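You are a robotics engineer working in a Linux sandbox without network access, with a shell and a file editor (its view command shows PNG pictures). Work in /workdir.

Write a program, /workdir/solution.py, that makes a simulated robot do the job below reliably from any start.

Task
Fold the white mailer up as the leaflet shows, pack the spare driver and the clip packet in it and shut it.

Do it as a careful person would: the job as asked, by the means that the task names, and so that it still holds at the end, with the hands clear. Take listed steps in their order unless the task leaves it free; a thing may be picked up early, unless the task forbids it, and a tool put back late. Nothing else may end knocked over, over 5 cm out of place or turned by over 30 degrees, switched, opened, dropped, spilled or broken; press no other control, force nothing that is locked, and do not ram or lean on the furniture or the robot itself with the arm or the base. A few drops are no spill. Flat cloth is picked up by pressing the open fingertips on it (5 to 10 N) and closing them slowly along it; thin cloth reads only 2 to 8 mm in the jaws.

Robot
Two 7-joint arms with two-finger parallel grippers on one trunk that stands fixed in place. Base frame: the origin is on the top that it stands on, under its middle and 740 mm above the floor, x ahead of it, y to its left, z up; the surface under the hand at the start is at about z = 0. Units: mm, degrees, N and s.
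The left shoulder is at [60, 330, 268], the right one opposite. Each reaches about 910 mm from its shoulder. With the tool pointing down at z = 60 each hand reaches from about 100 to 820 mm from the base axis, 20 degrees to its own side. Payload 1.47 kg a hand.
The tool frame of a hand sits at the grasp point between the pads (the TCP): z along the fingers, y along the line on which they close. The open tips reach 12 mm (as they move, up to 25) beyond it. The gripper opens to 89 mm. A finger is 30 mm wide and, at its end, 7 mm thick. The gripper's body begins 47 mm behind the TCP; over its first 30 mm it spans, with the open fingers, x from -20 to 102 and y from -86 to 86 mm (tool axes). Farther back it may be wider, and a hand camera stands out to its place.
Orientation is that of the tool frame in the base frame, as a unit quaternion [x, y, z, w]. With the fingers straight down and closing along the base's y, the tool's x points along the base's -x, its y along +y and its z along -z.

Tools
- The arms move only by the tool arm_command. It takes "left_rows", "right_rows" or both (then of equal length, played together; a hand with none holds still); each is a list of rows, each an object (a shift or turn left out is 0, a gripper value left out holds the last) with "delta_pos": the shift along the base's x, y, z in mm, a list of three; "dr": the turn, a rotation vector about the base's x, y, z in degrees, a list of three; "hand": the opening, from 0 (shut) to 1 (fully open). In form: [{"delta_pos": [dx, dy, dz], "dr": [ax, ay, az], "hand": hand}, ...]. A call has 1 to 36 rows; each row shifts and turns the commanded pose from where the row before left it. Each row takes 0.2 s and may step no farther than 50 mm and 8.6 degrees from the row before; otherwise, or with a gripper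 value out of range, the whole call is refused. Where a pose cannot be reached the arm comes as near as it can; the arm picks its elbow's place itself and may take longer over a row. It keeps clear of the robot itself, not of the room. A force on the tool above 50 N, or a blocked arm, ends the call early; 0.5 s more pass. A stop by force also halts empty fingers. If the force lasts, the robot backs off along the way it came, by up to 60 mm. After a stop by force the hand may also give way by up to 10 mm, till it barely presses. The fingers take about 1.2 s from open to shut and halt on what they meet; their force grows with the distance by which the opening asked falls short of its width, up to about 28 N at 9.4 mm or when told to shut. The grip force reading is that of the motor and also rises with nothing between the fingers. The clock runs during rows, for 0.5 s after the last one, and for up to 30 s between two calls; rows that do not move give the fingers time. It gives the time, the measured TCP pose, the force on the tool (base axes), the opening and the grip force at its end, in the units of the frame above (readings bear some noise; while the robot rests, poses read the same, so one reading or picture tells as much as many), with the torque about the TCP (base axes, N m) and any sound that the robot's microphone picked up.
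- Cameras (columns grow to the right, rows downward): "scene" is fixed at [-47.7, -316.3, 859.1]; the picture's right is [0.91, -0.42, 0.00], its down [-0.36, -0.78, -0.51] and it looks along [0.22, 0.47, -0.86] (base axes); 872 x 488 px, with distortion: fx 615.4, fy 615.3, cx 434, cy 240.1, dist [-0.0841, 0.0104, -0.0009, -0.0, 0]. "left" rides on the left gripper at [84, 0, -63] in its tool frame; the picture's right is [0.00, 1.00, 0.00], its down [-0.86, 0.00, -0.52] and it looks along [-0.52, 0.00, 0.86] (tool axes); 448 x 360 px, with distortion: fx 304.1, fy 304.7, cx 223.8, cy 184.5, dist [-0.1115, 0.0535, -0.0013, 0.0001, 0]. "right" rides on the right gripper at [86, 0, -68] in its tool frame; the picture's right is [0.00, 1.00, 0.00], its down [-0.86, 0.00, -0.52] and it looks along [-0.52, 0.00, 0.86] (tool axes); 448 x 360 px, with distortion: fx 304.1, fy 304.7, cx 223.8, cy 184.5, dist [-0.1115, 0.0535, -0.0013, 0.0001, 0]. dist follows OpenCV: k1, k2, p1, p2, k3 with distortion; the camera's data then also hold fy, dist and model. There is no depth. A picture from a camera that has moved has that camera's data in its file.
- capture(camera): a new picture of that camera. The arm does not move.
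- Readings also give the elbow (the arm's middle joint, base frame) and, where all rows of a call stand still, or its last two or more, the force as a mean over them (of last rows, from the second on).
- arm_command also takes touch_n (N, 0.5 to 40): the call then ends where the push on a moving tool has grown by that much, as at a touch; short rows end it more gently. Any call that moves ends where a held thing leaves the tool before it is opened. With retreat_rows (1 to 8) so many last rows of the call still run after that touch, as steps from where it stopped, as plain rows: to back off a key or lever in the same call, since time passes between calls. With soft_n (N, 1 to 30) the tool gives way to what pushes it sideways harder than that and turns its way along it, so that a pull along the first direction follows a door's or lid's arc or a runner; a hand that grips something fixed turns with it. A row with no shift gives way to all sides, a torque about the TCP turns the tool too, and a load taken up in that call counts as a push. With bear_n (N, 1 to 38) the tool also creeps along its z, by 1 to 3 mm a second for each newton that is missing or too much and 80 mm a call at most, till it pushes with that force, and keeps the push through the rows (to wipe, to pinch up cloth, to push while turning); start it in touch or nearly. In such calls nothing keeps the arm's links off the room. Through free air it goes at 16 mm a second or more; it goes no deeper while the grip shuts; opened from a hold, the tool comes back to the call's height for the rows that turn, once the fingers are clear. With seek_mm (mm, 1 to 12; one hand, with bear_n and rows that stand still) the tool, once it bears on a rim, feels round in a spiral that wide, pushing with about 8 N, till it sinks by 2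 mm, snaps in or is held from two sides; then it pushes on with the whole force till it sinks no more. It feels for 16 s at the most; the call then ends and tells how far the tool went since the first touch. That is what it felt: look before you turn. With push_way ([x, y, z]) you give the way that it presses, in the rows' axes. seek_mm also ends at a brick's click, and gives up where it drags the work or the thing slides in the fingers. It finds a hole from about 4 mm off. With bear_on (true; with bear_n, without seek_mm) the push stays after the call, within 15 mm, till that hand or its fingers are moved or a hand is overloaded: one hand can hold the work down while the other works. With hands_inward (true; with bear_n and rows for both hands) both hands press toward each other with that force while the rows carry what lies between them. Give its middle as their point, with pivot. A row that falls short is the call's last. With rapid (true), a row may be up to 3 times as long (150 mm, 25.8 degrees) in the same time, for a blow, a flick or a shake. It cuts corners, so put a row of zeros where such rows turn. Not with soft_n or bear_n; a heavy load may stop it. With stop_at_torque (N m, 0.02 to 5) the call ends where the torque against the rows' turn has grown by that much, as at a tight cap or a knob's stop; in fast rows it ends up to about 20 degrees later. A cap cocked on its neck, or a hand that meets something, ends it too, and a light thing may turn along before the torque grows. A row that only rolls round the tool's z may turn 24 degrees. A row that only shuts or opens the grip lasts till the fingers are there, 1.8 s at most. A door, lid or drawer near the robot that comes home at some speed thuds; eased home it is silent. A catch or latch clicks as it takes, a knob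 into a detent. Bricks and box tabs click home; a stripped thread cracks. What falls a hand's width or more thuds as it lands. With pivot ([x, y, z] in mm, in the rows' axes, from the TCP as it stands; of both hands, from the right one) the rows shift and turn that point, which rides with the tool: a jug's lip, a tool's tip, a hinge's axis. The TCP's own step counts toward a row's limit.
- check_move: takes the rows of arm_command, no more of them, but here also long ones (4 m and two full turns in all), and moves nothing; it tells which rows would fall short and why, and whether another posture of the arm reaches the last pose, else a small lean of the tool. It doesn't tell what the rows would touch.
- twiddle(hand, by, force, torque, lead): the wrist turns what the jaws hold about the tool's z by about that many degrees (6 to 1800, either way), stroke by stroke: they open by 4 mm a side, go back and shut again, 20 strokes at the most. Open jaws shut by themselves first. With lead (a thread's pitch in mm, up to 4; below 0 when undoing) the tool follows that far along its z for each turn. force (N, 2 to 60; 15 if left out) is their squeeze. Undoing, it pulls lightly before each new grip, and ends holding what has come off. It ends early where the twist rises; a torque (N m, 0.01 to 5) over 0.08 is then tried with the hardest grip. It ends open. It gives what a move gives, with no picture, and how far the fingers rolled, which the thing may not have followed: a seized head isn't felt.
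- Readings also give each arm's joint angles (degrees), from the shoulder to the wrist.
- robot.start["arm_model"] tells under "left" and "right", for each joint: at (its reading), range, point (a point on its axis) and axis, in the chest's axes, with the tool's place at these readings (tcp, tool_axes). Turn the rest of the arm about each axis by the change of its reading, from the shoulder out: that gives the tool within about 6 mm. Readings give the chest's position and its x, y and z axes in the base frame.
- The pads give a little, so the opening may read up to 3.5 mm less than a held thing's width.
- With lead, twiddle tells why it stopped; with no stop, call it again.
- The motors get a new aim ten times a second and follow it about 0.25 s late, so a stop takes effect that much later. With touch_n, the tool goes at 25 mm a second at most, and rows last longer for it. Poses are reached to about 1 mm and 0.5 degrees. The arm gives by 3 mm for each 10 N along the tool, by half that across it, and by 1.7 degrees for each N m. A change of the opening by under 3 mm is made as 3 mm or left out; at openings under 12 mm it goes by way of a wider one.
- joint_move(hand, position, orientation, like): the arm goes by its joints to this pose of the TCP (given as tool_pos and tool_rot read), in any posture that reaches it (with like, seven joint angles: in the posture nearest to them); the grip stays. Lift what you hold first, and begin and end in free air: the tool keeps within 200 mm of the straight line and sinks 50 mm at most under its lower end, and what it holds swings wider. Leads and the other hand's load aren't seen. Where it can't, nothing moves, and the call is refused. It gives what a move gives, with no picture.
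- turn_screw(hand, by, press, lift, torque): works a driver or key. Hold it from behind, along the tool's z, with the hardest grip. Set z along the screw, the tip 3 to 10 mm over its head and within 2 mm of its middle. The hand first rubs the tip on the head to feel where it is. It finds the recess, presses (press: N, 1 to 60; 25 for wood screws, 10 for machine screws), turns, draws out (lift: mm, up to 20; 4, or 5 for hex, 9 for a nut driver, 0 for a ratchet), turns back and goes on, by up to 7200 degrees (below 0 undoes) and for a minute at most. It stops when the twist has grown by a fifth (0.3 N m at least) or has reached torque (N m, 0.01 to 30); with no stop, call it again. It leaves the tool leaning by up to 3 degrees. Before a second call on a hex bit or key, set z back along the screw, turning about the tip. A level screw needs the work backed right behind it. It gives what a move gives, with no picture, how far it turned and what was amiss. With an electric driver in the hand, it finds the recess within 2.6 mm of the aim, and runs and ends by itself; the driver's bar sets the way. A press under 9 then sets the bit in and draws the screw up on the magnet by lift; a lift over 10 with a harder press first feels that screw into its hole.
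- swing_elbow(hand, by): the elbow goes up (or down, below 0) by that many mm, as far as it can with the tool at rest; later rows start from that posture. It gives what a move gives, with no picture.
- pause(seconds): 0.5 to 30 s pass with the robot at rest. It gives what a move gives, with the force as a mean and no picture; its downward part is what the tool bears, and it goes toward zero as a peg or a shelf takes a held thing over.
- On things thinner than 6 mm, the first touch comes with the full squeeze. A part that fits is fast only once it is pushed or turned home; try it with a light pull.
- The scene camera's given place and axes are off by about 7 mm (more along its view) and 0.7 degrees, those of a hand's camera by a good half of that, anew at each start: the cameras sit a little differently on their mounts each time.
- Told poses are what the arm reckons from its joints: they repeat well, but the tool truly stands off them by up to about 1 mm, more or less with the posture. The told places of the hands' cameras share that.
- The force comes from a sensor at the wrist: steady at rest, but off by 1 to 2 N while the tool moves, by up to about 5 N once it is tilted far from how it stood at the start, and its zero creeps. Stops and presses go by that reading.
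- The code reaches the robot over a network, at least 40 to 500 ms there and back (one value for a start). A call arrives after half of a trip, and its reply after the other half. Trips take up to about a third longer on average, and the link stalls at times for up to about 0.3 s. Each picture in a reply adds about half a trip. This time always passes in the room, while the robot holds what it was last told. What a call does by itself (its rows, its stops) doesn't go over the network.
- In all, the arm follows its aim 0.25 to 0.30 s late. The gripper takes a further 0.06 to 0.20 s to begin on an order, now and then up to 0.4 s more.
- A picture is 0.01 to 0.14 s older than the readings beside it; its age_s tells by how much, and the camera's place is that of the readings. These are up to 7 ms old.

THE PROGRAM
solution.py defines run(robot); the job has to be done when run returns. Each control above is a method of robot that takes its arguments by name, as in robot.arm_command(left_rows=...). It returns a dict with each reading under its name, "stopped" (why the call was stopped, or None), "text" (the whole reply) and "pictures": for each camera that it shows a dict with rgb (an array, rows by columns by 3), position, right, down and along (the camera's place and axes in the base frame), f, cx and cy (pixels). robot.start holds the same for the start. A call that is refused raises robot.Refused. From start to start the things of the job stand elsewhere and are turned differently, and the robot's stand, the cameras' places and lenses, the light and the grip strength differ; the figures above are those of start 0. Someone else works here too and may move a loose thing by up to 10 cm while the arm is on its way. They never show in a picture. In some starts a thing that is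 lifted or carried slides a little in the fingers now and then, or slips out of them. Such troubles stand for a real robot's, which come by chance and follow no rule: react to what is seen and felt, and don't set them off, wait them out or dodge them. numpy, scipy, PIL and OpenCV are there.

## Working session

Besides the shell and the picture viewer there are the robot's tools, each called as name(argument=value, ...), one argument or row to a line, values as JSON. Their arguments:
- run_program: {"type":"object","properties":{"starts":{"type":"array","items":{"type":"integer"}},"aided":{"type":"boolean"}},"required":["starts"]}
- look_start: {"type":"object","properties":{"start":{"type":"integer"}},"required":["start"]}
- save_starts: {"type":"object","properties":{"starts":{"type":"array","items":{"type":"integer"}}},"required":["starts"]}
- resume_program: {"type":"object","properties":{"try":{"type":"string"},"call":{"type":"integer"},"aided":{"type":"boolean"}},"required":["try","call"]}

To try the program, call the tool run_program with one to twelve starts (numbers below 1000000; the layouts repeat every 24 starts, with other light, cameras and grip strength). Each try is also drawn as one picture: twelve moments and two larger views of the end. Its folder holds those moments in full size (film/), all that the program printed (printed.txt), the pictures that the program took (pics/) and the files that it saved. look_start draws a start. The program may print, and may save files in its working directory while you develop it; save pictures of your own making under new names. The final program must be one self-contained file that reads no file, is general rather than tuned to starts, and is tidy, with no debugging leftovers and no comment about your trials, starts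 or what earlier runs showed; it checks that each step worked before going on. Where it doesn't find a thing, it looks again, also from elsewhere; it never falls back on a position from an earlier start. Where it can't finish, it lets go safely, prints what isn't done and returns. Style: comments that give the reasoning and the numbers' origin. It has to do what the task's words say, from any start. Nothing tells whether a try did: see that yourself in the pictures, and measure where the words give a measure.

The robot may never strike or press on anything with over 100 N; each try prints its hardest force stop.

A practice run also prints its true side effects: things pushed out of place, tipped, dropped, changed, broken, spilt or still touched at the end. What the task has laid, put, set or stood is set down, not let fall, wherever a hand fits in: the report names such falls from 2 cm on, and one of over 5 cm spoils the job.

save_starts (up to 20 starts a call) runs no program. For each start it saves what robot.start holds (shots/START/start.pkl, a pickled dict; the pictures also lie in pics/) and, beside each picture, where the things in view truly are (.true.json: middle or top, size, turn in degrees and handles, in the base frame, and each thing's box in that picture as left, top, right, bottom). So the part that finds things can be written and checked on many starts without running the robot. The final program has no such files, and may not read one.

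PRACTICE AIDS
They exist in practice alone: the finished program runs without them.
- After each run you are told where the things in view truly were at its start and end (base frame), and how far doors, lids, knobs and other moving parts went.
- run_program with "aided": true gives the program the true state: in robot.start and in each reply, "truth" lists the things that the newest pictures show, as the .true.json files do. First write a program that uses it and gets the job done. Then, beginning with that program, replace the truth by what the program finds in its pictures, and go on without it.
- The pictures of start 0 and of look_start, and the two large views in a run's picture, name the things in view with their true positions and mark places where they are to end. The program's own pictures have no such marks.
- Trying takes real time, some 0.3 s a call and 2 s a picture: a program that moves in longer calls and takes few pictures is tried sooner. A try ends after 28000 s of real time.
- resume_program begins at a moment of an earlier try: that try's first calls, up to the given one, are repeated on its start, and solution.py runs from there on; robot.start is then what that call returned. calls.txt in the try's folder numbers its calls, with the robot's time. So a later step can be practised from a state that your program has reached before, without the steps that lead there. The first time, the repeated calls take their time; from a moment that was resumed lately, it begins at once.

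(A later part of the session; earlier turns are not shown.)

```bash
cd /workdir && ls && wc -l core.py vision.py scene.py ways.py plan.py hands.py job.py dbg.py && cat mk.sh && cat core.py
```

```text
cam.py
core.py
dbg.py
hands.py
job.py
lay.py
lg.py
mk.sh
mont.py
old
ops.py
p.py
pics
pl.py
plan.py
runs
scene.py
shots
sim.py
solution.py
start0
survey.pkl
t.py
t_ik.py
t_shape.py
v.py
vision.py
ways.py
x.py
  366 core.py
  299 vision.py
  156 scene.py
  179 ways.py
  155 plan.py
  227 hands.py
  377 job.py
  112 dbg.py
 1871 total
#!/bin/bash
# mk.sh final | mk.sh 'python line' ...
cat core.py vision.py scene.py ways.py plan.py hands.py job.py > solution.py
[ "$1" = final ] && exit
cat dbg.py >> solution.py; for l in "$@"; do echo "$l" >> solution.py; done
import contextlib
import itertools
import re
from collections import namedtuple

import cv2
import numpy as np
from scipy import ndimage
from scipy.optimize import least_squares
from scipy.spatial import ConvexHull
from scipy.spatial.distance import cdist
from scipy.spatial.transform import Rotation

HANDS = ('left', 'right')
OTHER = {'left': 'right', 'right': 'left'}
UP = np.array([0.0, 0.0, 1.0])
OPEN = 89.0             # widest opening of a gripper
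ROW_TIME = 0.2
LEVER = 300.0           # mm that weigh as much as one radian when a posture is solved


class Trouble(Exception):
    """A step did not give the result that the next one needs."""


class Stopped(Trouble):
    """The robot ended a motion early."""


# ------------------------------------------------------------------ geometry

def vec(*v):
    return np.array(v, float)


def cos(deg):
    return np.cos(np.radians(deg))


def sin(deg):
    return np.sin(np.radians(deg))


def wrap(deg):
    return (deg + 180) % 360 - 180


def azimuth(v):
    return np.degrees(np.arctan2(v[1], v[0]))


def heading(deg):
    return vec(cos(deg), sin(deg), 0)


def turn(rotvec):
    """Rotation matrix of a rotation vector in degrees."""
    return cv2.Rodrigues(np.radians(np.asarray(rotvec, float)))[0]


def turn_between(a, b):
    """Rotation vector, in degrees, that takes attitude a to attitude b."""
    return Rotation.from_matrix(b @ a.T).as_rotvec(degrees=True)


def attitude(camera, toward=0, lean=0):
    """Fingers down, the camera on the side of azimuth `camera`, the wrist leaning to azimuth `toward`."""
    return turn(heading(toward + 90) * lean) @ turn(UP * camera) @ np.diag([1.0, -1.0, -1.0])


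def fingertip(width, side=0):
    """Tool coordinates of a pad's lower edge (side +-1) or of the point between both (side 0).

    The fingers swing on 55 mm links, so they reach 25 mm past the TCP when nearly shut and 12 mm when open.
    """
    return vec(0, side * width / 2, np.sqrt(55 ** 2 - (width / 2 - 9) ** 2) - 29.9)


class Way(namedtuple('Way', 'point rot width side', defaults=(0, 0))):
    """A waypoint: place of the fingertip named by `side`, attitude and opening of a hand."""

    @property
    def tcp(self):
        return self.point - self.rot @ fingertip(self.width, self.side)

    def by(self, side):
        """The same pose, told by another fingertip."""
        return Way(self.tcp + self.rot @ fingertip(self.width, side), self.rot, self.width, side)

    def opened(self, width):
        """The same pose with another opening, which moves the fingertips."""
        return Way(self.tcp + self.rot @ fingertip(width), self.rot, width)

    def shifted(self, step):
        return self._replace(point=self.point + step)

    def at_height(self, z):
        return self.shifted(UP * (z - self.point[2]))


class Frame(namedtuple('Frame', 'x y yaw mirror', defaults=(1,))):
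    """A frame on the table. With mirror -1 its x runs the other way, so one motion serves both sides."""

    def at(self, x, y, z=0.0):
        return vec(self.x, self.y, z) + heading(self.yaw) * x * self.mirror + heading(self.yaw + 90) * y

    def place(self, points):
        return (points * vec(self.mirror, 1, 1)) @ turn(UP * self.yaw).T + vec(self.x, self.y, 0)

    def local(self, points):
        return (points - vec(self.x, self.y, 0)) @ turn(UP * self.yaw) * vec(self.mirror, 1, 1)

    def bearing(self, deg):
        return self.yaw + (deg if self.mirror > 0 else 180 - deg)

    def side(self, mirror):
        return self._replace(mirror=mirror)

    def way(self, x, y, z, camera, toward=0, lean=0, width=0, pad=None):
        """Waypoint in this frame; `pad` is the azimuth of the finger whose pad is to be at the point."""
        rot = attitude(self.bearing(camera), self.bearing(toward), lean)
        side = 0 if pad is None else np.sign(rot[:, 1] @ heading(self.bearing(pad)))
        return Way(self.at(x, y, z), rot, width, side)


# ------------------------------------------------------------------ the arms

class Arm:
    """Kinematics of one arm, to choose postures and to tell beforehand whether a pose has room."""

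    def __init__(self, model, chest):
        self.zero = np.array(model['at'])
        self.limits = np.array(model['range'])
        self.points = np.array(model['point']) + chest
        self.axes = np.array(model['axis'])
        self.tcp = np.array(model['tcp']) + chest
        self.rot = Rotation.from_matrix(np.array(model['tool_axes']).T).as_matrix()
        self.shoulder = self.points[1]

    def forward(self, joints):
        """Points and axes of the joints, place and attitude of the tool."""
        rot, shift, points, axes = np.eye(3), np.zeros(3), [], []
        for point, axis, angle in zip(self.points, self.axes, joints - self.zero):
            points.append(rot @ point + shift)
            axes.append(rot @ axis)
            rot = rot @ turn(axis * angle)
            shift = points[-1] - rot @ point
        return np.array(points), np.array(axes), rot @ self.tcp + shift, rot @ self.rot

    def solve(self, way, joints):
        """The joint angles nearest to `joints` that reach a waypoint, or None."""
        for _ in range(25):
            points, axes, tcp, rot = self.forward(joints)
            miss = np.r_[(way.tcp - tcp) / LEVER, np.radians(turn_between(rot, way.rot))]
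            if np.abs(miss).max() < 2e-3:
                return joints
            slope = np.c_[np.cross(axes, tcp - points) / LEVER, axes]
            step = np.degrees(slope @ np.linalg.solve(slope.T @ slope + 1e-4 * np.eye(6), miss))
            joints = np.clip(joints + step * min(1, 25 / np.abs(step).max()), *self.limits.T)
        return None

    def ease(self, joints):
        """1 for a posture well clear of joint limits and singularities, falling to 0 at them."""
        points, axes, tcp, _ = self.forward(joints)
        weakest = np.linalg.svd(np.c_[np.cross(axes, tcp - points) / LEVER, axes])[1][-1]
        return min(1, weakest / 0.22, np.abs(joints[:, None] - self.limits).min() / 14)

    def postures(self, ways):
        """Yields ease and joint angles along waypoints: with the elbow up, then swung farther and farther aside."""
        out = azimuth(ways[0].tcp - ways[0].rot[:, 2] * 250 - self.shoulder)
        roll = np.clip(wrap(out - azimuth(ways[0].rot[:, 0])), -160, 160)
        sense = np.sign(self.axes[0][2]) ** np.arange(1, 8)     # the arms count their roll joints oppositely
        for aside in (0, 30, -30, 60, -60):
            joints, path = sense * vec(out + aside, -20 - 0.4 * abs(aside), -aside, 130, 0, 70, roll), []
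            for way in ways:
                joints = self.solve(way, joints)
                if joints is None:
                    break
                path.append(joints)
            else:
                yield min(map(self.ease, path)) * (1 - abs(aside) / 600), path

    def balls(self, joints, width):
        """The arm and its hand as balls (x, y, z, radius); the first four are its fixed column."""
        points, axes, tcp, rot = self.forward(joints)
        wrist = points[5]
        knee = wrist + axes[4] * (axes[4] @ (points[3] - wrist))
        head = tcp - rot[:, 2] * 247
        links = ((self.shoulder * vec(1, 1, 0), self.shoulder, 65, 4), (self.shoulder, points[3], 60, 5),
                 (knee, wrist, 50, 7), (wrist, head, 50, 3), (head, tcp - rot[:, 2] * 125, 42, 4))
        arm = [np.c_[np.linspace(a, b, n), np.full(n, r)] for a, b, r, n in links]
        return np.vstack(arm + [hand_balls(Way(tcp + rot @ fingertip(width), rot, width))])


def hand_balls(way):
    """Fingers, knuckles, body and camera of a gripper as balls, sized from its drawing and its pictures."""
    half = way.width / 2
    rows = [(x, s * y, back, r) for s in (-1, 1) for x, y, back, r in (
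        (-9, half + 3, 7, 7), (9, half + 3, 7, 7), (0, half + 4, 28, 16), (0, half + 18, 52, 16),
        (0, 38 + 0.85 * half, 68, 13), (0, 28, 92, 25), (0, 25, 122, 32))]
    rows += [(52, 0, 142, 16), (90, 0, 108, 26), (-40, 0, 124, 21), (-40, 0, 144, 21)]
    rows = np.array(rows)
    return np.c_[way.by(0).point + (rows[:, :3] * vec(1, 1, -1)) @ way.rot.T, rows[:, 3]]


# The camera mast between the arms, with its foot and the bracket over it.
MAST = np.array([(0, 0, 20, 52), (0, 0, 60, 45), (35, 0, 110, 33), (-25, 0, 110, 35), (-85, 0, 110, 40),
                 *[(0, 0, z, 22) for z in range(140, 750, 20)]], float)


def gap(a, b):
    """Least distance between two sets of balls."""
    return (cdist(a[:, :3], b[:, :3]) - a[:, 3:] - b[:, 3]).min()


class Body:
    """Moves the hands along waypoints and keeps the latest readings."""

    def __init__(self, robot):
        self.robot = robot
        self.reading = robot.start
        self.clicks = 0
        chest = np.array(robot.start['chest position'])
        self.arm = {h: Arm(robot.start['arm_model'][h], chest) for h in HANDS}
        self.aim = {h: self.measured(h) for h in HANDS}     # where the hands are meant to be
        self.told = dict(self.aim)                          # where the robot counts its rows from

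    def measured(self, hand):
        rot = Rotation.from_quat(self.reading[hand + '_tool_rot']).as_matrix()
        width = self.width(hand)
        return Way(self.reading[hand + '_tool_pos'] + rot @ fingertip(width), rot, width)

    def width(self, hand):
        return float(np.clip(self.reading[hand + '_grip_width'], 0, OPEN))

    def force(self, hand):
        return np.array(self.reading[hand + '_contact_force'])

    def joints(self, hand):
        return np.array(self.reading[hand + '_joint angles'])

    def balls(self, hand):
        return self.arm[hand].balls(self.joints(hand), self.width(hand))

    def call(self, control, **arguments):
        try:
            self.reading = control(**arguments)
        except self.robot.Refused as refusal:
            raise Trouble(str(refusal)) from refusal
        self.clicks += 'click' in self.reading['text']

    def halt(self):
        """After any stop the robot counts on from the measured poses of both hands."""
        self.aim = {h: self.measured(h).opened(self.aim[h].width) for h in HANDS}
        self.told = dict(self.aim)
        raise Stopped(self.reading['stopped'] or 'a pose is out of reach')

    def move(self, paths, speed=150, spin=40, **options):
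        """Play the waypoints of one or both hands together, at `speed` mm/s and `spin` degrees/s at most."""
        poses = {h: [self.aim[h]] for h in HANDS}
        for i in range(max(map(len, paths.values()))):
            legs, count = {}, 1
            for h in HANDS:
                end = paths[h][min(i, len(paths[h]) - 1)] if h in paths else self.aim[h]
                begin = poses[h][-1].by(end.side)
                legs[h] = begin, end, turn_between(begin.rot, end.rot)
                seconds = max(np.linalg.norm(end.point - begin.point) / speed,
                              np.linalg.norm(legs[h][2]) / spin, abs(end.width - begin.width) / 40)
                count = max(count, int(np.ceil(seconds / ROW_TIME - 1e-6)))
            for h, (begin, end, twist) in legs.items():
                poses[h] += [Way(begin.point + (end.point - begin.point) * t, turn(twist * t) @ begin.rot,
                                 begin.width + (end.width - begin.width) * t, end.side)
                             for t in np.arange(1, count + 1) / count]
        self.play({h: p[1:] for h, p in poses.items()}, options)

    def play(self, poses, options):
        done, total, restarts = 0, len(poses['left']), 0
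        while done < total:
            rows = {h: self.rows(self.told[h], poses[h][done:done + 36]) for h in HANDS}
            busy = [h for h in HANDS if any(rows[h])] or HANDS[:1]
            still = {'delta_pos': [0, 0, 0]}
            self.call(self.robot.arm_command, **options,
                      **{h + '_rows': [row or still for row in rows[h]] for h in busy})
            text = self.reading['text']
            stop = re.search(r'stopped in row (\d+)', text)
            done += int(stop.group(1)) if stop else len(rows['left'])
            self.aim = {h: poses[h][done - 1] for h in HANDS}
            self.told = dict(self.aim)
            if not self.reading['stopped'] and 'out of reach' not in text:
                continue
            restarts += 1
            if 'left the tool' not in text or restarts > 5:
                self.halt()
            # That is also reported when a flap merely slides off a finger, so go on; the steps check their results.
            self.told = {h: self.measured(h) for h in HANDS}
            done -= 1

    @staticmethod
    def rows(last, poses):
        rows = []
        for pose in poses:
            step, twist, row = pose.tcp - last.tcp, turn_between(last.rot, pose.rot), {}
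            if max(np.abs(step).max(), np.abs(twist).max()) > 1e-6:
                row.update(delta_pos=step.tolist(), dr=twist.tolist())
            if abs(pose.width - last.width) > 1e-6:
                row['hand'] = float(np.clip(pose.width / OPEN, 0, 1))
            rows.append(row)
            last = pose
        return rows

    def go(self, hand, *ways, **options):
        self.move({hand: ways}, **options)

    def grip(self, hand, width):
        """Open or shut the fingers where the hand stands; gives the opening that they came to."""
        self.call(self.robot.arm_command, **{hand + '_rows': [{'hand': width / OPEN}]})
        if self.reading['stopped']:
            self.told = {h: self.measured(h) for h in HANDS}
        for book in (self.aim, self.told):
            book[hand] = book[hand].opened(width)
        return self.width(hand)

    def wait(self, seconds):
        self.call(self.robot.pause, seconds=seconds)

    def touches(self, hand, way, newtons):
        """Go slowly toward a waypoint until something is met; tells whether that happened."""
        try:
            self.go(hand, way, speed=15, touch_n=newtons)
        except Stopped:
            return True
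        return False

    def push(self, hand, direction, newtons, limit, free):
        """Advance until the hand pushes that hard, `limit` mm at most; `free` is its force reading in free air.

        Arm and fingers give by about 1 mm for every 2 to 3 N, so steps of a third of the lack don't overshoot.
        """
        gone = 0
        while True:
            lack = newtons - (free - self.force(hand)) @ direction
            if lack < 0.15 * newtons or gone >= limit:
                return lack < 0.15 * newtons
            step = np.clip(lack / 2.8, 1, 7)
            self.go(hand, self.aim[hand].shifted(direction * step), speed=35)
            gone += step

    def press(self, hand, load, free, rounds=3):
        """In touch with something, bring the force that the hand exerts near the vector `load`.

        The arm yields slantwise to a push, so that a plain step in one direction builds up force across it too.
        """
        for _ in range(rounds):
            lack = load - (free - self.force(hand))
            if np.linalg.norm(lack) < 2:
                break
            self.go(hand, self.aim[hand].shifted(np.clip(lack / 3, -4, 4)))
        return free - self.force(hand)

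    def swing(self, hand, way, joints):
        """Go by the joints, in free air, which also undoes the drift of the elbow."""
        self.call(self.robot.joint_move, hand=hand, position=way.tcp.tolist(), like=joints.tolist(),
                  orientation=Rotation.from_matrix(way.rot).as_quat().tolist())
        self.aim[hand] = self.told[hand] = way.opened(self.aim[hand].width)
        if self.reading['stopped']:
            self.halt()
```

```bash
cd /workdir && cat vision.py
```

```text
# ------------------------------------------------------------------ the things

# Sizes of the mailer, measured in calibrated pictures. Its frame has the origin in the middle of the
# floor, x along the front wall and y toward the lid. Every crease is shut at 90 degrees.
CARD = 3.0
HALF_LENGTH, HALF_WIDTH = 83.3, 49.0
WALL, LID, TUCK = 63.0, 94.7, 55.0
EAR_X, WING_X = 80.0, 72.0
SIDE_FOLD, SIDE_END = 146.6, 216.0

Panel = namedtuple('Panel', 'parent hinge out outline')     # `out`: azimuth in which it leaves its crease
Marks = namedtuple('Marks', 'panel point out cut')          # points along the edges of all panels


def panel(parent, hinge, out, *corners):
    outline = np.array(corners, float)
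    if cv2.contourArea(outline.astype(np.float32), oriented=True) < 0:
        outline = outline[::-1]
    return Panel(parent, vec(*hinge, 0), out, outline)


def symmetric(*corners):
    return [*corners, *[(-x, y) for x, y in corners[::-1]]]


def mailer_panels():
    top, end = HALF_WIDTH + WALL, HALF_WIDTH + WALL + LID
    panels = {
        'floor': panel(None, (0, 0), 0, *symmetric((HALF_LENGTH, -HALF_WIDTH), (HALF_LENGTH, HALF_WIDTH))),
        'front': panel('floor', (0, -HALF_WIDTH), -90, *symmetric((EAR_X, -top), (EAR_X, -HALF_WIDTH))),
        'back': panel('floor', (0, HALF_WIDTH), 90, *symmetric((EAR_X, HALF_WIDTH), (EAR_X, top))),
        'lid': panel('back', (0, top), 90, *symmetric((WING_X, top), (WING_X, end))),
        'tuck': panel('lid', (0, end), 90, *symmetric((68, end), (68, 242), (62, 256), (48, end + TUCK)))}
    ear = (EAR_X, 52), (123.5, 52), (123.5, 94.5), (100, 109.5), (EAR_X, 109.5)
    for s in (1, -1):
        for name, parent, corners in (
                ('front ear', 'front', [(x, -y) for x, y in ear]),
                ('back ear', 'back', ear),
                ('wing', 'lid', ((WING_X, 114), (104, 128), (126, 154), (126, 180), (WING_X, 199))),
                ('outer', 'floor', ((HALF_LENGTH, -50.5), (SIDE_FOLD, -50.5), (SIDE_FOLD, 50.5), (HALF_LENGTH, 50.5))),
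                ('rim', ('outer', s), ((SIDE_FOLD, -47), (153.2, -47), (153.2, 47), (SIDE_FOLD, 47))),
                ('inner', ('rim', s), ((153.2, -46), (213.3, -43), (213.3, 43), (153.2, 46)))):
            panels[name, s] = panel(parent, (s * corners[0][0], 0), 90 - s * 90, *np.array(corners) * (s, 1))
    return panels


class Card:
    """A thing of flat convex panels joined by creases: the mailer, or the leaflet as one leaning panel."""

    def __init__(self, panels, **angles):
        self.panels = panels
        self.frame = None
        self.angles = {name: angles.get(name, 0.0) for name in panels}
        self.sides = []         # outward normals and offsets of each panel's edges
        rows = []
        for index, part in enumerate(panels.values()):
            steps = np.roll(part.outline, -1, axis=0) - part.outline
            lengths = np.linalg.norm(steps, axis=1)
            normals = steps[:, ::-1] * (1, -1) / lengths[:, None]
            self.sides.append((normals, (normals * part.outline).sum(axis=1)))
            for corner, step, count, normal in zip(part.outline, steps, (lengths // 6).astype(int), normals):
                rows += [(index, *(corner + step * (i + 0.5) / count), 0, *normal, 0) for i in range(count)]
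        rows = np.array(rows)
        beyond = rows[:, 1:3] + 4 * rows[:, 4:6]
        joined = np.any([self.within(i, beyond) for i in range(len(panels))], axis=0)
        self.marks = Marks(rows[:, 0].astype(int), rows[:, 1:4], rows[:, 4:], ~joined)

    def within(self, index, flat, margin=0.0):
        normals, offsets = self.sides[index]
        return (flat[:, :2] @ normals.T <= offsets + margin).all(axis=1)

    def poses(self, frame, angles):
        """Attitudes and shifts that take the middle plane of each panel from the flat blank to the base frame."""
        poses = {None: (turn(UP * frame.yaw), vec(frame.x, frame.y, CARD / 2))}
        for name, part in self.panels.items():
            rot, shift = poses[part.parent]
            folded = rot @ turn(heading(part.out - 90) * angles[name])
            poses[name] = folded, shift + (rot - folded) @ part.hinge
        return [np.array(column) for column in zip(*map(poses.get, self.panels))]

    def edges(self, frame, angles):
        """Places of the marks, their outward directions and the normals of their panels."""
        rots, shifts = self.poses(frame, angles)
        rots = rots[self.marks.panel]
        return (np.einsum('nij,nj->ni', rots, self.marks.point) + shifts[self.marks.panel],
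                np.einsum('nij,nj->ni', rots, self.marks.out), rots[:, :, 2])

    def hits(self, eye, points, angles):
        """For each panel, how many mm beyond each point the ray from the eye meets it; inf if it doesn't."""
        rays = points - eye
        lengths = np.linalg.norm(rays, axis=1)
        beyond = []
        for index, (rot, shift) in enumerate(zip(*self.poses(self.frame, angles))):
            origin, along = (eye - shift) @ rot, rays @ rot
            share = -origin[2] / (along[:, 2] + 1e-9)
            met = self.within(index, origin + along * share[:, None], CARD / 2)
            beyond.append(np.where(met & (share > 0), (share - 1) * lengths, np.inf))
        return np.array(beyond)

    def visible(self, view, angles):
        """The marks where a white face ends in this view: against the table, or at the dark flutes of a cut edge.

        Gives which they are, on which face of the card they lie, their pixels and the pixel steps outward.
        """
        points, out, normals = self.edges(self.frame, angles)
        sight = view.eye - points
        sight /= np.linalg.norm(sight, axis=1)[:, None]
        facing = (sight * normals).sum(axis=1)
        lift = np.sign(facing)[:, None] * CARD / 2
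        points = points + lift * normals
        own = self.marks.panel, np.arange(len(points))
        before, behind = self.hits(view.eye, points, angles), self.hits(view.eye, points + 5 * out, angles)
        before[own] = behind[own] = np.inf
        flutes = self.marks.cut & ((sight * out).sum(axis=1) > 0.4)
        seen = ((np.abs(facing) > 0.17) & (before.min(axis=0) > 0) & view.shows(points)
                & (flutes | np.isinf(behind).all(axis=0)))
        pixels = view.project(points)
        across = (view.project(points + np.cross(out, normals)) - pixels)[:, ::-1] * (1, -1)
        across *= (np.sign((across * (view.project(points + out) - pixels)).sum(axis=1))
                   / np.linalg.norm(across, axis=1))[:, None]
        return np.flatnonzero(seen), lift[seen], pixels[seen], across[seen]

    def cover(self, view):
        """The pixels that the thing takes up in a view, with a small margin."""
        mask = np.zeros(view.light.shape, np.uint8)
        points = self.edges(self.frame, self.angles)[0]
        ahead = (points - view.eye) @ view.axes[:, 2] > 20
        for index in np.unique(self.marks.panel[ahead]):
            pixels = view.project(points[ahead & (self.marks.panel == index)])
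            cv2.fillConvexPoly(mask, cv2.convexHull(pixels.astype(np.int32)), 1)
        return cv2.dilate(mask, np.ones((9, 9))) > 0

    def search(self, views, xs, ys, yaws):
        """Put the thing at that point of a grid where most of its cut edges have white within and dark without."""
        step = xs[1] - xs[0]
        points, out, _ = self.edges(Frame(0, 0, 0), self.angles)
        pairs = np.array([points - out * step * 0.8, points + out * step * 0.8])[:, self.marks.cut]
        pairs = pairs[:, ::pairs.shape[1] // 60]
        shifts = np.array(list(itertools.product(xs, ys, [0])), np.float32)
        scores = np.zeros((len(yaws), len(shifts)))
        for score, yaw in zip(scores, yaws):
            turned = (pairs @ turn(UP * yaw).T).astype(np.float32)
            for view in views:
                within, without = view.sample(view.light, view.project(turned[:, None] + shifts[:, None]))
                score += np.nansum(np.clip(within - without, -0.6, 0.6), axis=1)
        yaw, shift = np.unravel_index(scores.argmax(), scores.shape)
        self.frame = Frame(*map(float, shifts[shift, :2]), float(yaws[yaw]))

    def fit(self, views, creases=(), cameras=()):
        """Fit place and turn, and the given creases and cameras, to the edges; gives the share of edges found."""
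        def unpack(numbers):
            for camera, error in zip(cameras, numbers[3 + len(creases):].reshape(-1, 6)):
                camera.error = error
            return Frame(*numbers[:3]), {**self.angles, **dict(zip(creases, numbers[3:]))}

        def misses(numbers):
            points, _, normals = self.edges(*unpack(numbers))
            return np.concatenate([((view.project(points[which] + lift * normals[which]) - found) * across).sum(axis=1)
                                   for view, which, lift, found, across in matches])

        # What is known beforehand weighs like this many mm or degrees for one pixel.
        doubt = np.r_[100, 100, 50, [8] * len(creases), [1, 1, 1, 8, 8, 8] * len(cameras)]
        first = numbers = np.r_[self.frame[:3], [self.angles[c] for c in creases], np.ravel([c.error for c in cameras])]
        for reach in (12, 7, 4, 3):
            matches, sought = [], 0
            for view in views:
                which, lift, pixels, across = self.visible(view, self.angles)
                found, clear = view.find_edges(pixels, across, reach)
                matches.append((view, which[clear], lift[clear], found[clear], across[clear]))
                sought += len(which)
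            numbers = least_squares(lambda n: np.r_[misses(n), (n - first) / doubt], numbers, loss='cauchy',
                                    f_scale=reach / 5, max_nfev=15).x
            self.frame, self.angles = unpack(numbers)
        self.matches = matches  # DEV
        self.res = misses(numbers)  # DEV
        return (np.abs(misses(numbers)) < 1.5).sum() / max(sought, 40)


class Item:
    """A small carton that is to be packed. `tints` is the range of its tint (see View) over that of the table."""

    def __init__(self, name, size, tints):
        self.name, self.size, self.tints = name, vec(*size), tints
        self.frame = None       # x along its length
        self.doubted = False    # whether it may have moved since it was seen

    @staticmethod
    def corners(frame, size):
        return frame.place(np.array(list(itertools.product((-0.5, 0.5), (-0.5, 0.5), (0, 1)))) * size)

    def balls(self):
        radius = self.size[1] / 2
        along = np.linspace(-1, 1, 3) * (self.size[0] / 2 - radius * 0.6)
        return np.array([(*self.frame.at(x, 0, self.size[2] / 2), radius) for x in along])

    def lies_in(self, view):
        """Whether a view shows its tint all over the place where its top should be."""
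        top = np.array(list(itertools.product(np.linspace(-0.42, 0.42, 8), np.linspace(-0.36, 0.36, 5), [1])))
        top = self.frame.place(top * self.size)
        bare = view.shows(top) & (view.sample(view.tint, view.project(top)) < 0.07)
        return bare.sum() <= 4

    def sightings(self, view, covered):
        """Misfit in mm, frame and size (flat or on its side) for each patch of its tint outside the `covered` pixels.

        A patch is compared with the carton's outline by how far each reaches in 24 directions.
        """
        mask = (view.tint > self.tints[0]) & ~covered
        mask = cv2.morphologyEx(mask.astype(np.uint8), cv2.MORPH_OPEN, np.ones((3, 3)))
        directions = np.array([heading(a)[:2] for a in range(0, 360, 15)]).T
        for outline in cv2.findContours(mask, cv2.RETR_EXTERNAL, cv2.CHAIN_APPROX_SIMPLE)[0]:
            middle = view.ground(cv2.minAreaRect(outline)[0], self.size[2] / 2)
            scale = np.linalg.norm(middle - view.eye) / view.picture['f']
            if not 0.4 < cv2.contourArea(cv2.convexHull(outline)) * scale ** 2 / self.size[:2].prod() < 4:
                continue
            if np.median(view.tint[cv2.drawContours(np.zeros_like(mask), [outline], 0, 1, -1) > 0]) > self.tints[1]:
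                continue
            reach = (outline[:, 0] @ directions).max(axis=0) + 1.2      # blur and shadow take that many pixels
            for (size, doubt), yaw in itertools.product(((self.size, 0), (self.size[[0, 2, 1]], 0.4)), (0, 60, 120)):
                fit = least_squares(
                    lambda n: (view.project(self.corners(Frame(*n), size)) @ directions).max(axis=0) - reach,
                    (*middle[:2], yaw), max_nfev=12)
                yield np.sqrt(np.mean(fit.fun ** 2)) * scale + doubt, Frame(*fit.x), size


# ------------------------------------------------------------------ seeing

class Camera:
    """What is learnt about a hand's camera: how it truly sits, and the tint that it gives the table."""

    def __init__(self):
        self.error = np.zeros(6)        # a turn and a shift in its own axes
        self.table_tint = 0.0


class View:
    """A picture from a hand's camera, without the parts that the robot hides."""

    def __init__(self, picture, camera, robot_balls):
        self.picture, self.camera, self.robot_balls = picture, camera, robot_balls
        self.rgb = np.asarray(picture['rgb'], np.float32)
        self.told_axes = np.array([picture['right'], picture['down'], picture['along']]).T
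        hidden = np.zeros(self.rgb.shape[:2], np.uint8)
        depths = (robot_balls[:, :3] - self.eye) @ self.told_axes[:, 2]
        for pixel, depth, radius in zip(self.project(robot_balls[:, :3]), depths, robot_balls[:, 3]):
            if depth > 1.5 * radius:
                cv2.circle(hidden, pixel.astype(int).tolist(), int(picture['f'] * (radius + 3) / depth), 1, -1)
        # White card and brown table differ most in blue; the logarithm takes out the strength of the light.
        self.light = np.where(hidden, np.nan, np.log(self.rgb[..., 2] + 10)).astype(np.float32)
        # Green over red stays the same in shadow: 0 on the table, 0.09 on the floor, 0.17 on white, 0.7 on green.
        red, green, _ = cv2.split(cv2.GaussianBlur(self.rgb, (0, 0), 0.8) + 4)
        self.tint = np.log(green / red) - camera.table_tint

    @property
    def eye(self):
        return self.picture['position'] + self.told_axes @ self.camera.error[3:]

    @property
    def axes(self):
        return self.told_axes @ turn(self.camera.error[:3])

    def project(self, points):
        lens = self.picture
        axes = self.axes.astype(points.dtype)
        local = ((points - self.eye.astype(points.dtype)).reshape(-1, 3) @ axes).reshape(points.shape)
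        depth = np.maximum(local[..., 2], 1)
        x, y = local[..., 0] / depth, local[..., 1] / depth
        k1, k2, p1, p2, k3 = map(float, lens.get('dist', [0] * 5))
        r2 = np.minimum(x * x + y * y, 1.5)     # the lens formula holds only within the picture
        gain = 1 + r2 * (k1 + r2 * (k2 + r2 * k3)) + 2 * (p1 * y + p2 * x) * (r2 < 1.5)
        return np.stack([lens['cx'] + lens['f'] * (x * gain + p2 * r2),
                         lens['cy'] + lens.get('fy', lens['f']) * (y * gain + p1 * r2)], axis=-1)

    def ground(self, pixel, height):
        """The point at that height which a pixel shows."""
        lens = self.picture
        bent = np.array([[[(pixel[0] - lens['cx']) / lens['f'], (pixel[1] - lens['cy']) / lens['f']]]])
        ray = self.axes @ np.r_[cv2.undistortPoints(bent, np.eye(3), vec(*lens.get('dist', [0] * 5))).ravel(), 1]
        return self.eye + ray * (height - self.eye[2]) / min(ray[2], -0.05)

    @staticmethod
    def sample(image, pixels):
        """Values of an image at pixels; nan outside."""
        return ndimage.map_coordinates(image, (pixels[..., 1], pixels[..., 0]), order=1, cval=np.nan)

    def shows(self, points):
        return ~np.isnan(self.sample(self.light, self.project(points)))

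    def find_edges(self, pixels, across, reach):
        """Within `reach` pixels along `across`, where the picture darkens most, and whether it does so clearly."""
        steps = np.arange(-reach - 1, reach + 1.1, 0.5)
        blue = np.exp(self.sample(self.light, pixels[:, None] + across[:, None] * steps[:, None]))
        fall, steps = np.nan_to_num(blue[:, :-4] - blue[:, 4:]), steps[2:-2]
        best = np.arange(len(pixels)), (fall * (1 - 0.5 * (steps / reach) ** 2)).argmax(axis=1)
        weight = np.maximum(fall - 0.5 * fall[best][:, None], 1e-9) * (np.abs(steps - steps[best[1], None]) <= 2)
        offset = weight @ steps / weight.sum(axis=1)
        return pixels + across * offset[:, None], fall[best] > 0.14 * blue[best]
```

```bash
cd /workdir && cat scene.py ways.py
```

```text
# ------------------------------------------------------------------ the scene

HIGH = 270              # fingertips travel at this height: over the leaflet (265) and the raised lid (215)
LEAFLET_SLOPE = 54      # the leaflet is a sheet of 420 x 328 mm that leans back from 96 mm before its middle

Posture = namedtuple('Posture', 'room joints swept')


def as_balls(points, radius=0.0):
    return np.c_[points, np.full(len(points), radius)]


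def parked(hand):
    return Way(vec(320, 330 if hand == 'left' else -330, HIGH + 20), attitude(0), OPEN)


def approach(way, high=HIGH):
    """From the travelling height straight down to a waypoint."""
    return [way.at_height(z) for z in np.linspace(max(high, way.point[2]), way.point[2], 3)]


def choose(options, what, ample=0.7):
    """Of (room, choice) pairs in the order of preference, the first with ample room, else the roomiest."""
    most, best = 0.25, None
    for room, choice in options:
        if room > most:
            most, best = room, choice
        if most > ample:
            break
    if best is None:
        raise Trouble(f'there is no room to {what}')
    return best


class Scene:
    """Where the things are, as the hands' cameras last saw them, and how much room they leave the arms."""

    def __init__(self, body):
        self.body = body
        self.cameras = {h: Camera() for h in HANDS}
        self.mailer = Card(mailer_panels())
        self.leaflet = Card({'sheet': panel(None, (0, -96), 90, *symmetric((210, -96), (210, 232)))},
                            sheet=LEAFLET_SLOPE)
        self.items = [Item('spare driver', (74, 36, 22), (0.10, 0.35)), Item('clip packet', (62, 42, 17), (0.33, 9))]
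        self.table = None       # lines that bound it: unit normals and offsets
        self.rest = {h: next(body.arm[h].postures([parked(h)]))[1][0] for h in HANDS}     # joint angles when parked
        self.idle = {h: body.arm[h].balls(self.rest[h], OPEN) for h in HANDS}

    def view(self, hand):
        picture = self.body.robot.capture(camera=hand)['pictures'][hand]
        return View(picture, self.cameras[hand], np.vstack([MAST, *map(self.body.balls, HANDS)]))

    def survey(self, views, central):
        """Find everything in views from all round; the flat blank serves to calibrate the cameras."""
        mailer, leaflet = self.mailer, self.leaflet
        mailer.search(central, np.arange(-120, 420, 12), np.arange(-360, 361, 12), np.arange(0, 360, 6))
        if mailer.fit(views, cameras=list(self.cameras.values())) < 0.6:
            self.cameras = {h: Camera() for h in HANDS}
            raise Trouble('the mailer was not found')
        points, out, _ = mailer.edges(mailer.frame, mailer.angles)
        beside = (points + 14 * out)[mailer.marks.cut]
        for camera in self.cameras.values():
            camera.table_tint += np.nanpercentile(
                [view.sample(view.tint, view.project(beside)) for view in views if view.camera is camera], 30)
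        views = [View(view.picture, view.camera, view.robot_balls) for view in views]
        self.outline_table(views)
        ahead = [view for view in views if view.axes[0, 2] > -0.2]
        leaflet.search(ahead, np.arange(250, 700, 20), np.arange(-600, 601, 20), np.arange(-135, -44, 6))
        if leaflet.fit(views) < 0.45:
            leaflet.frame = None        # not on the part of the table where the hands will work
        for item in self.items:
            self.spot(item, views)

    def outline_table(self, views):
        """The table is convex: take the hull of the wide brown patches round the mailer."""
        grid = np.stack(np.meshgrid(np.arange(-600.0, 800, 10), np.arange(-900.0, 900, 10), [0.0]), axis=-1)[:, :, 0]
        brown = np.zeros(grid.shape[:2], bool)
        for view in views:
            tint = view.sample(cv2.blur(view.tint, (5, 5)), view.project(grid))
            brown |= ndimage.binary_opening(view.shows(grid) & (tint < 0.04), np.ones((5, 5)))
        patches = ndimage.label(brown)[0]
        near = np.linalg.norm(self.mailer.frame.local(grid), axis=-1) < 350
        self.table = ConvexHull(grid[np.isin(patches, patches[brown & near])][:, :2]).equations

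    def spot(self, item, views):
        """Look for an item in these views; tells whether it was found."""
        cards = [card for card in (self.mailer, self.leaflet) if card.frame]
        sightings = [sighting for view in views
                     for sighting in item.sightings(view, np.any([card.cover(view) for card in cards], axis=0))
                     if sighting[0] < 2.2 and self.table_margin(sighting[1].at(0, 0)) > -20]
        if sightings:
            _, item.frame, item.size = min(sightings, key=lambda sighting: sighting[0])
            item.doubted = False
        return bool(sightings)

    def track(self, views, creases):
        """Measure the mailer anew, searching round its last place if it isn't there; tells whether it was found."""
        mailer = self.mailer
        last, angles = mailer.frame, mailer.angles
        if mailer.fit(views, creases) > 0.6:
            return True
        steps = np.arange(-120, 121, 10)
        mailer.angles = angles
        mailer.search(views, last.x + steps, last.y + steps, last.yaw + np.arange(-40, 41, 4))
        if mailer.fit(views, creases) > 0.6:
            return True
        mailer.frame, mailer.angles = last, angles
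        return False

    def table_margin(self, points):
        return -(points[..., :2] @ self.table[:, :2].T + self.table[:, 2]).max()

    def leaflet_gap(self, balls):
        if self.leaflet.frame is None:
            return np.inf
        x, y, z = self.leaflet.frame.local(balls[:, :3]).T
        sheet = z * cos(LEAFLET_SLOPE) - (y + 96) * sin(LEAFLET_SLOPE)
        return (np.max([np.abs(x) - 210, y - 97, z - 265, sheet], axis=0) - balls[:, 3]).min()

    def mailer_balls(self, frame=None, **angles):
        return as_balls(self.mailer.edges(frame or self.mailer.frame, {**self.mailer.angles, **angles})[0][::2])

    def item_balls(self, but=None):
        return [item.balls() for item in self.items if item.frame and item is not but]

    def clearance(self, balls, obstacles):
        """Least distance of an arm from its own column, the leaflet and other obstacles."""
        return min(gap(balls[:4], balls[14:]), gap(balls[4:], obstacles), self.leaflet_gap(balls))

    def posture(self, hand, ways, obstacles, start=None):
        """The freest posture along waypoints: its room, from 0 (none) to 1, its joint angles and the balls it sweeps.

        With `start`, the swing from those joint angles counts too. 12 mm are taken as ample clearance, since the
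        things are placed to about 3 mm.
        """
        arm, best = self.body.arm[hand], Posture(-np.inf, None, None)
        for ease, path in arm.postures(ways):
            swept = [arm.balls(joints, way.width) for joints, way in zip(path, ways)]
            if start is not None:
                swept += [arm.balls(joints, ways[0].width) for joints in np.linspace(start, path[0], 8)[2:-1]]
            clear = min(self.clearance(balls, obstacles) for balls in swept) / 12
            best = max(best, Posture(ease * min(1, clear) if clear > 0 else clear + ease - 1, path[0], np.vstack(swept)),
                       key=lambda posture: posture.room)
            if best.room > 0.85:
                break
        return best

    def room(self, hand, ways, *obstacles, start=None):
        """The same for a motion that is only planned; most are ruled out quickly by the gripper alone."""
        obstacles = np.vstack([MAST, self.idle[OTHER[hand]][:4], *obstacles])
        gripper = np.vstack([hand_balls(way) for way in ways])
        if min(gap(gripper, obstacles), gap(gripper, self.idle[hand][:4]), self.leaflet_gap(gripper)) < 2:
            return Posture(0, None, None)
        return self.posture(hand, ways, obstacles, start)


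# ------------------------------------------------------------------ the motions
# All are told in the frame of the mailer, with x toward the side of the hand that makes them, or in the frame
# of a crease. The numbers follow from the sizes of the panels and of a finger (30 wide, 6.5 thick).

FINGER = 6.5
PINCH = 28              # a flap is pinched this far from its crease
FLAT = 20               # a flap that stands lower than this many degrees has no room for a finger under it
SIDE_HAND = {1: 'right', -1: 'left'}

# Flaps whose free edge can be picked up: middle of the crease; azimuth and length of the flap; the push on the
# edge at which friction lifts it against the crease; places along the crease that have a straight edge; and how
# far behind the crease the blank may be held down without another crease giving way first.
Handle = namedtuple('Handle', 'x y out length load offsets behind')
HANDLES = {'tuck': Handle(0, HALF_WIDTH + WALL + LID, 90, TUCK, 14, (0, 30, -30), (76,)),
           ('inner', 1): Handle(151, 0, 0, 65, 6, (0,), (90, 140, 190)),
           ('inner', -1): Handle(-151, 0, 180, 65, 6, (0,), (90, 140, 190)),
           'front': Handle(0, -HALF_WIDTH, -90, WALL, 14, (32, -32, 60, -60), (70,))}


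def over(way, z):
    """The waypoint raised so that the lowest corner of its fingers is at height z."""
    drop = abs(way.rot[2, 0]) * 15 + abs(way.rot[2, 1]) * (way.width / 2 + FINGER)
    return way.by(0).at_height(z + drop)


def swung(way, pivot, rotvec):
    """The waypoint turned about an axis through `pivot`."""
    return way._replace(point=pivot + turn(rotvec) @ (way.point - pivot), rot=turn(rotvec) @ way.rot)


def carried(way, old, new):
    """Where a hand that holds a thing has to be for it to go from one frame to another."""
    old, new = old.side(1), new.side(1)
    return way._replace(point=new.place(old.local(way.point)), rot=turn(UP * (new.yaw - old.yaw)) @ way.rot)


def hinge_frame(box, flap, along=0, camera=90):
    """Frame on a flap's crease: x out along the flap, y toward the camera, which is `camera` degrees from there."""
    x, y, out = HANDLES[flap][:3]
    place = box.at(*(vec(x, y, 0) + heading(out + 90) * along))[:2]
    if camera * box.mirror > 0:
        return Frame(*place, box.bearing(out), 1)
    return Frame(*place, box.bearing(out) - 180, -1)


def edge_way(hinge, out, z):
    """Shut fingers with their back `out` from the crease, leaning in a little so as to catch a 3 mm edge."""
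    return hinge.way(out + FINGER, 0, z, 90, 180, 1.5)


def straddle_ways(hinge, length, angle=0):
    """One finger stays behind the crease while the other scoops up a flap that stands at about `angle`."""
    angle = max(0, angle - 10)
    out = length * cos(angle) + 6
    sweep = [(length * cos(a) + 1, length * sin(a) - 11) for a in (20, 34, 48) if a > angle]
    return [hinge.way(x, 0, z, 90, width=x + 10, pad=0)
            for x, z in ((out, length + 5), (out, max(8, length * sin(angle) - 14)), *sweep, (10, length - 27))]


def lifted(way, hinge, radius, angle):
    """The hand that holds a flap upright while the panel before it, `radius` long, rises to that angle."""
    return way.shifted(radius * (heading(hinge.bearing(0)) * (cos(angle) - 1) + UP * sin(angle)))


def floor_way(box):
    """Holds the floor down, clear of the rising back wall and its ear."""
    return box.way(66, -12, 0, 0, 20, 5)


def brace_way(box):
    """Holds the floor down in line with the far hand's push on the edge of the front wall."""
    return box.way(-30, 6, 0, 5, 30, 16)


def pin_way(box):
    """Holds the flat side flap down with spread fingers, so that the mailer can't turn."""
    return box.way(170, -5, 0, 0, width=60)


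def ear_ways(box, back):
    """Fold the front ear, hook the back ear forward, fold it. `back` is the angle of the back wall.

    Both are pushed to about 150 degrees and spring back to 85. Only one finger of the open hand goes behind the
    back ear, since the lid's wing is in the way of the rest.
    """
    def at(x, y, z=21, lean=0):
        return box.way(x, y, z, 0, 90, lean, pad=90)

    behind = np.interp(back, (58, 79), (84, 70))
    front = [at(146, -85, 16), at(128, -85, 16), at(128, -46, 16), at(116, -30, 18), at(96, -20), at(70, -16),
             at(46, -20)]
    hook = [over(box.way(x, y, 0, 0, 0, lean, 84, pad=90), 6) for x, y, lean in (
        (155, 20, 20), (155, behind, 20), (129, behind, 20), (127, 38, 20), (108, 16, 5), (150, 16, 5))]
    rear = [at(x, y, lean=10) for x, y in ((142, 0), (142, 38), (122, 33), (108, 25), (94, 21), (70, 19), (46, 24))]
    return (front, [at(70, -14), at(104, -16), at(150, -16), *hook, *rear],
            [at(70, 16, lean=6), at(104, 16), at(150, 16)])


def side_way(box, x, y, z, width=0, out=0, forward=18, pad=None):
    """Camera to the front, jaws across a side wall; the wrist leans outward and, to clear the lid, forward."""
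    way = box.way(x, y, z, -90, -90, forward, width, pad)
    return way._replace(rot=turn(heading(box.bearing(0) + 90) * out) @ way.rot)


def roll_ways(box):
    """The inner finger rolls the side flap up and over the ears; the outer one ends behind the wall."""
    def arc(angle, *more):
        return 90 + 84 * cos(angle), 4 + 84 * sin(angle), *more

    inner = ((180, 135, 30), (180, 60, 30), *[arc(a, 30) for a in (45, 58, 70, 82)], arc(94, 34, 4),
             arc(108, 44, 8), arc(122, 54, 12), (42, 61, 52, 10, 22), (47, 48, 40, 4, 28))
    outer = (86, 38, 32), (85.5, 33, 22), (85.5, 28, 11)
    return ([side_way(box, x, 22, *more, pad=180) for x, *more in inner]
            + [side_way(box, x, 22, z, width, forward=30, pad=0) for x, z, width in outer])


def clamp_ways(box):
    """Over a finished side wall, and astride it."""
    return [side_way(box, EAR_X, y, z, 30, forward=26) for y, z in ((-32, 86), (-8, 37))]


def wing_ways(box):
    """The front finger stays before the lid while the other brings the wing round; then they pinch it flat."""
    return [box.way(x, y, z, 0, 0, 33, width, pad=-90) for x, y, z, width in (
        (122, 78, 110, 14), (122, 40, 110, 14), (116, 26, 110, 30), (100, 17, 112, 46), (78, 16, 118, 46),
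        (58, 20, 124, 40), (57, 40, 124, 14))]


def lid_point(lid, tuck, along, off=0):
    """y and z of a point on the lid (`along` < 0) or the tuck flap, from their crease, `off` outside its middle."""
    def toward(angle):
        return vec(-sin(angle), cos(angle))

    slope = lid + (tuck if along > 0 else 0)
    return vec(HALF_WIDTH, WALL + CARD / 2) + LID * toward(lid) + along * toward(slope) + off * toward(slope - 90)


def tuck_way(box, lid, tuck, width=0):
    """Pinches the tuck flap from its free edge, with the lid and the flap at these angles."""
    return box.way(44, *lid_point(lid, tuck, PINCH), 180, -90, lid + tuck, width)


def closing_ways(box):
    """Sweep the tuck flap down; astride it and the lid, lead it in behind the front wall; push the lid home.

    The flap must be bent by over 107 degrees when it passes the wall.
    """
    def astride(lid, tuck, front, rear=0, width=0):
        tip = lid_point(lid, tuck, front, CARD / 2)
        span = lid_point(lid, tuck, -rear, CARD / 2) - tip if rear else vec(width, 0)
        return box.way(20, *tip, 180, -90, azimuth(span), np.linalg.norm(span), pad=-90)

    sweep = [box.way(20, y, z, 180, width=50, pad=-90) for y, z in ((85, 228), (85, 184), (24, 184))]
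    sweep += [astride(*pose, width=width) for *pose, width in (
        (0, 65, 41, 56), (0, 85, 40, 56), (0, 100, 38, 50), (2, 112, 36, 40))]
    lead = [astride(*pose) for pose in (
        (12, 113, 36, 24), (24, 113, 36, 30), (36, 113, 35, 36), (48, 114, 33, 36), (57, 114, 32, 36),
        (66, 108, 32, 40))]
    home = [box.way(20, *lid_point(lid, 0, -rear, CARD / 2), 180, -90, lean, width, pad=90)
            for lid, rear, width, lean in ((67, 40, 56, 0), (72, 34, 56, -18), (80, 28, 10, -18), (88, 24, 10, -2))]
    return sweep, lead, home


PACKING_LEAN = 14       # the wrist leans forward by this much in the box, so an item is taken with the same lean


def item_way(frame, size, camera, lean=PACKING_LEAN):
    """Jaws on an item, 10 mm below its top: on its long sides (camera 0 or 180) or on its ends."""
    return frame.way(0, 0, max(size[2] - 10, 2 + 15 * abs(sin(lean))), camera, camera, lean,
                     size[0] if camera % 180 else size[1])


def packing_ways(box, size):
    """Over the box and in it, with 8 mm from the middle left for the inner finger; the knuckles lean off the wall."""
    low = side_way(box, 28, 2, size[2] - 10 + CARD + size[1] / 2 * sin(8), size[1], -8, PACKING_LEAN)
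    low = low.shifted(heading(box.bearing(0)) * (39 - size[1]) / 2)
    return [low._replace(point=box.at(18, 2, 68 + size[2])), low]
```

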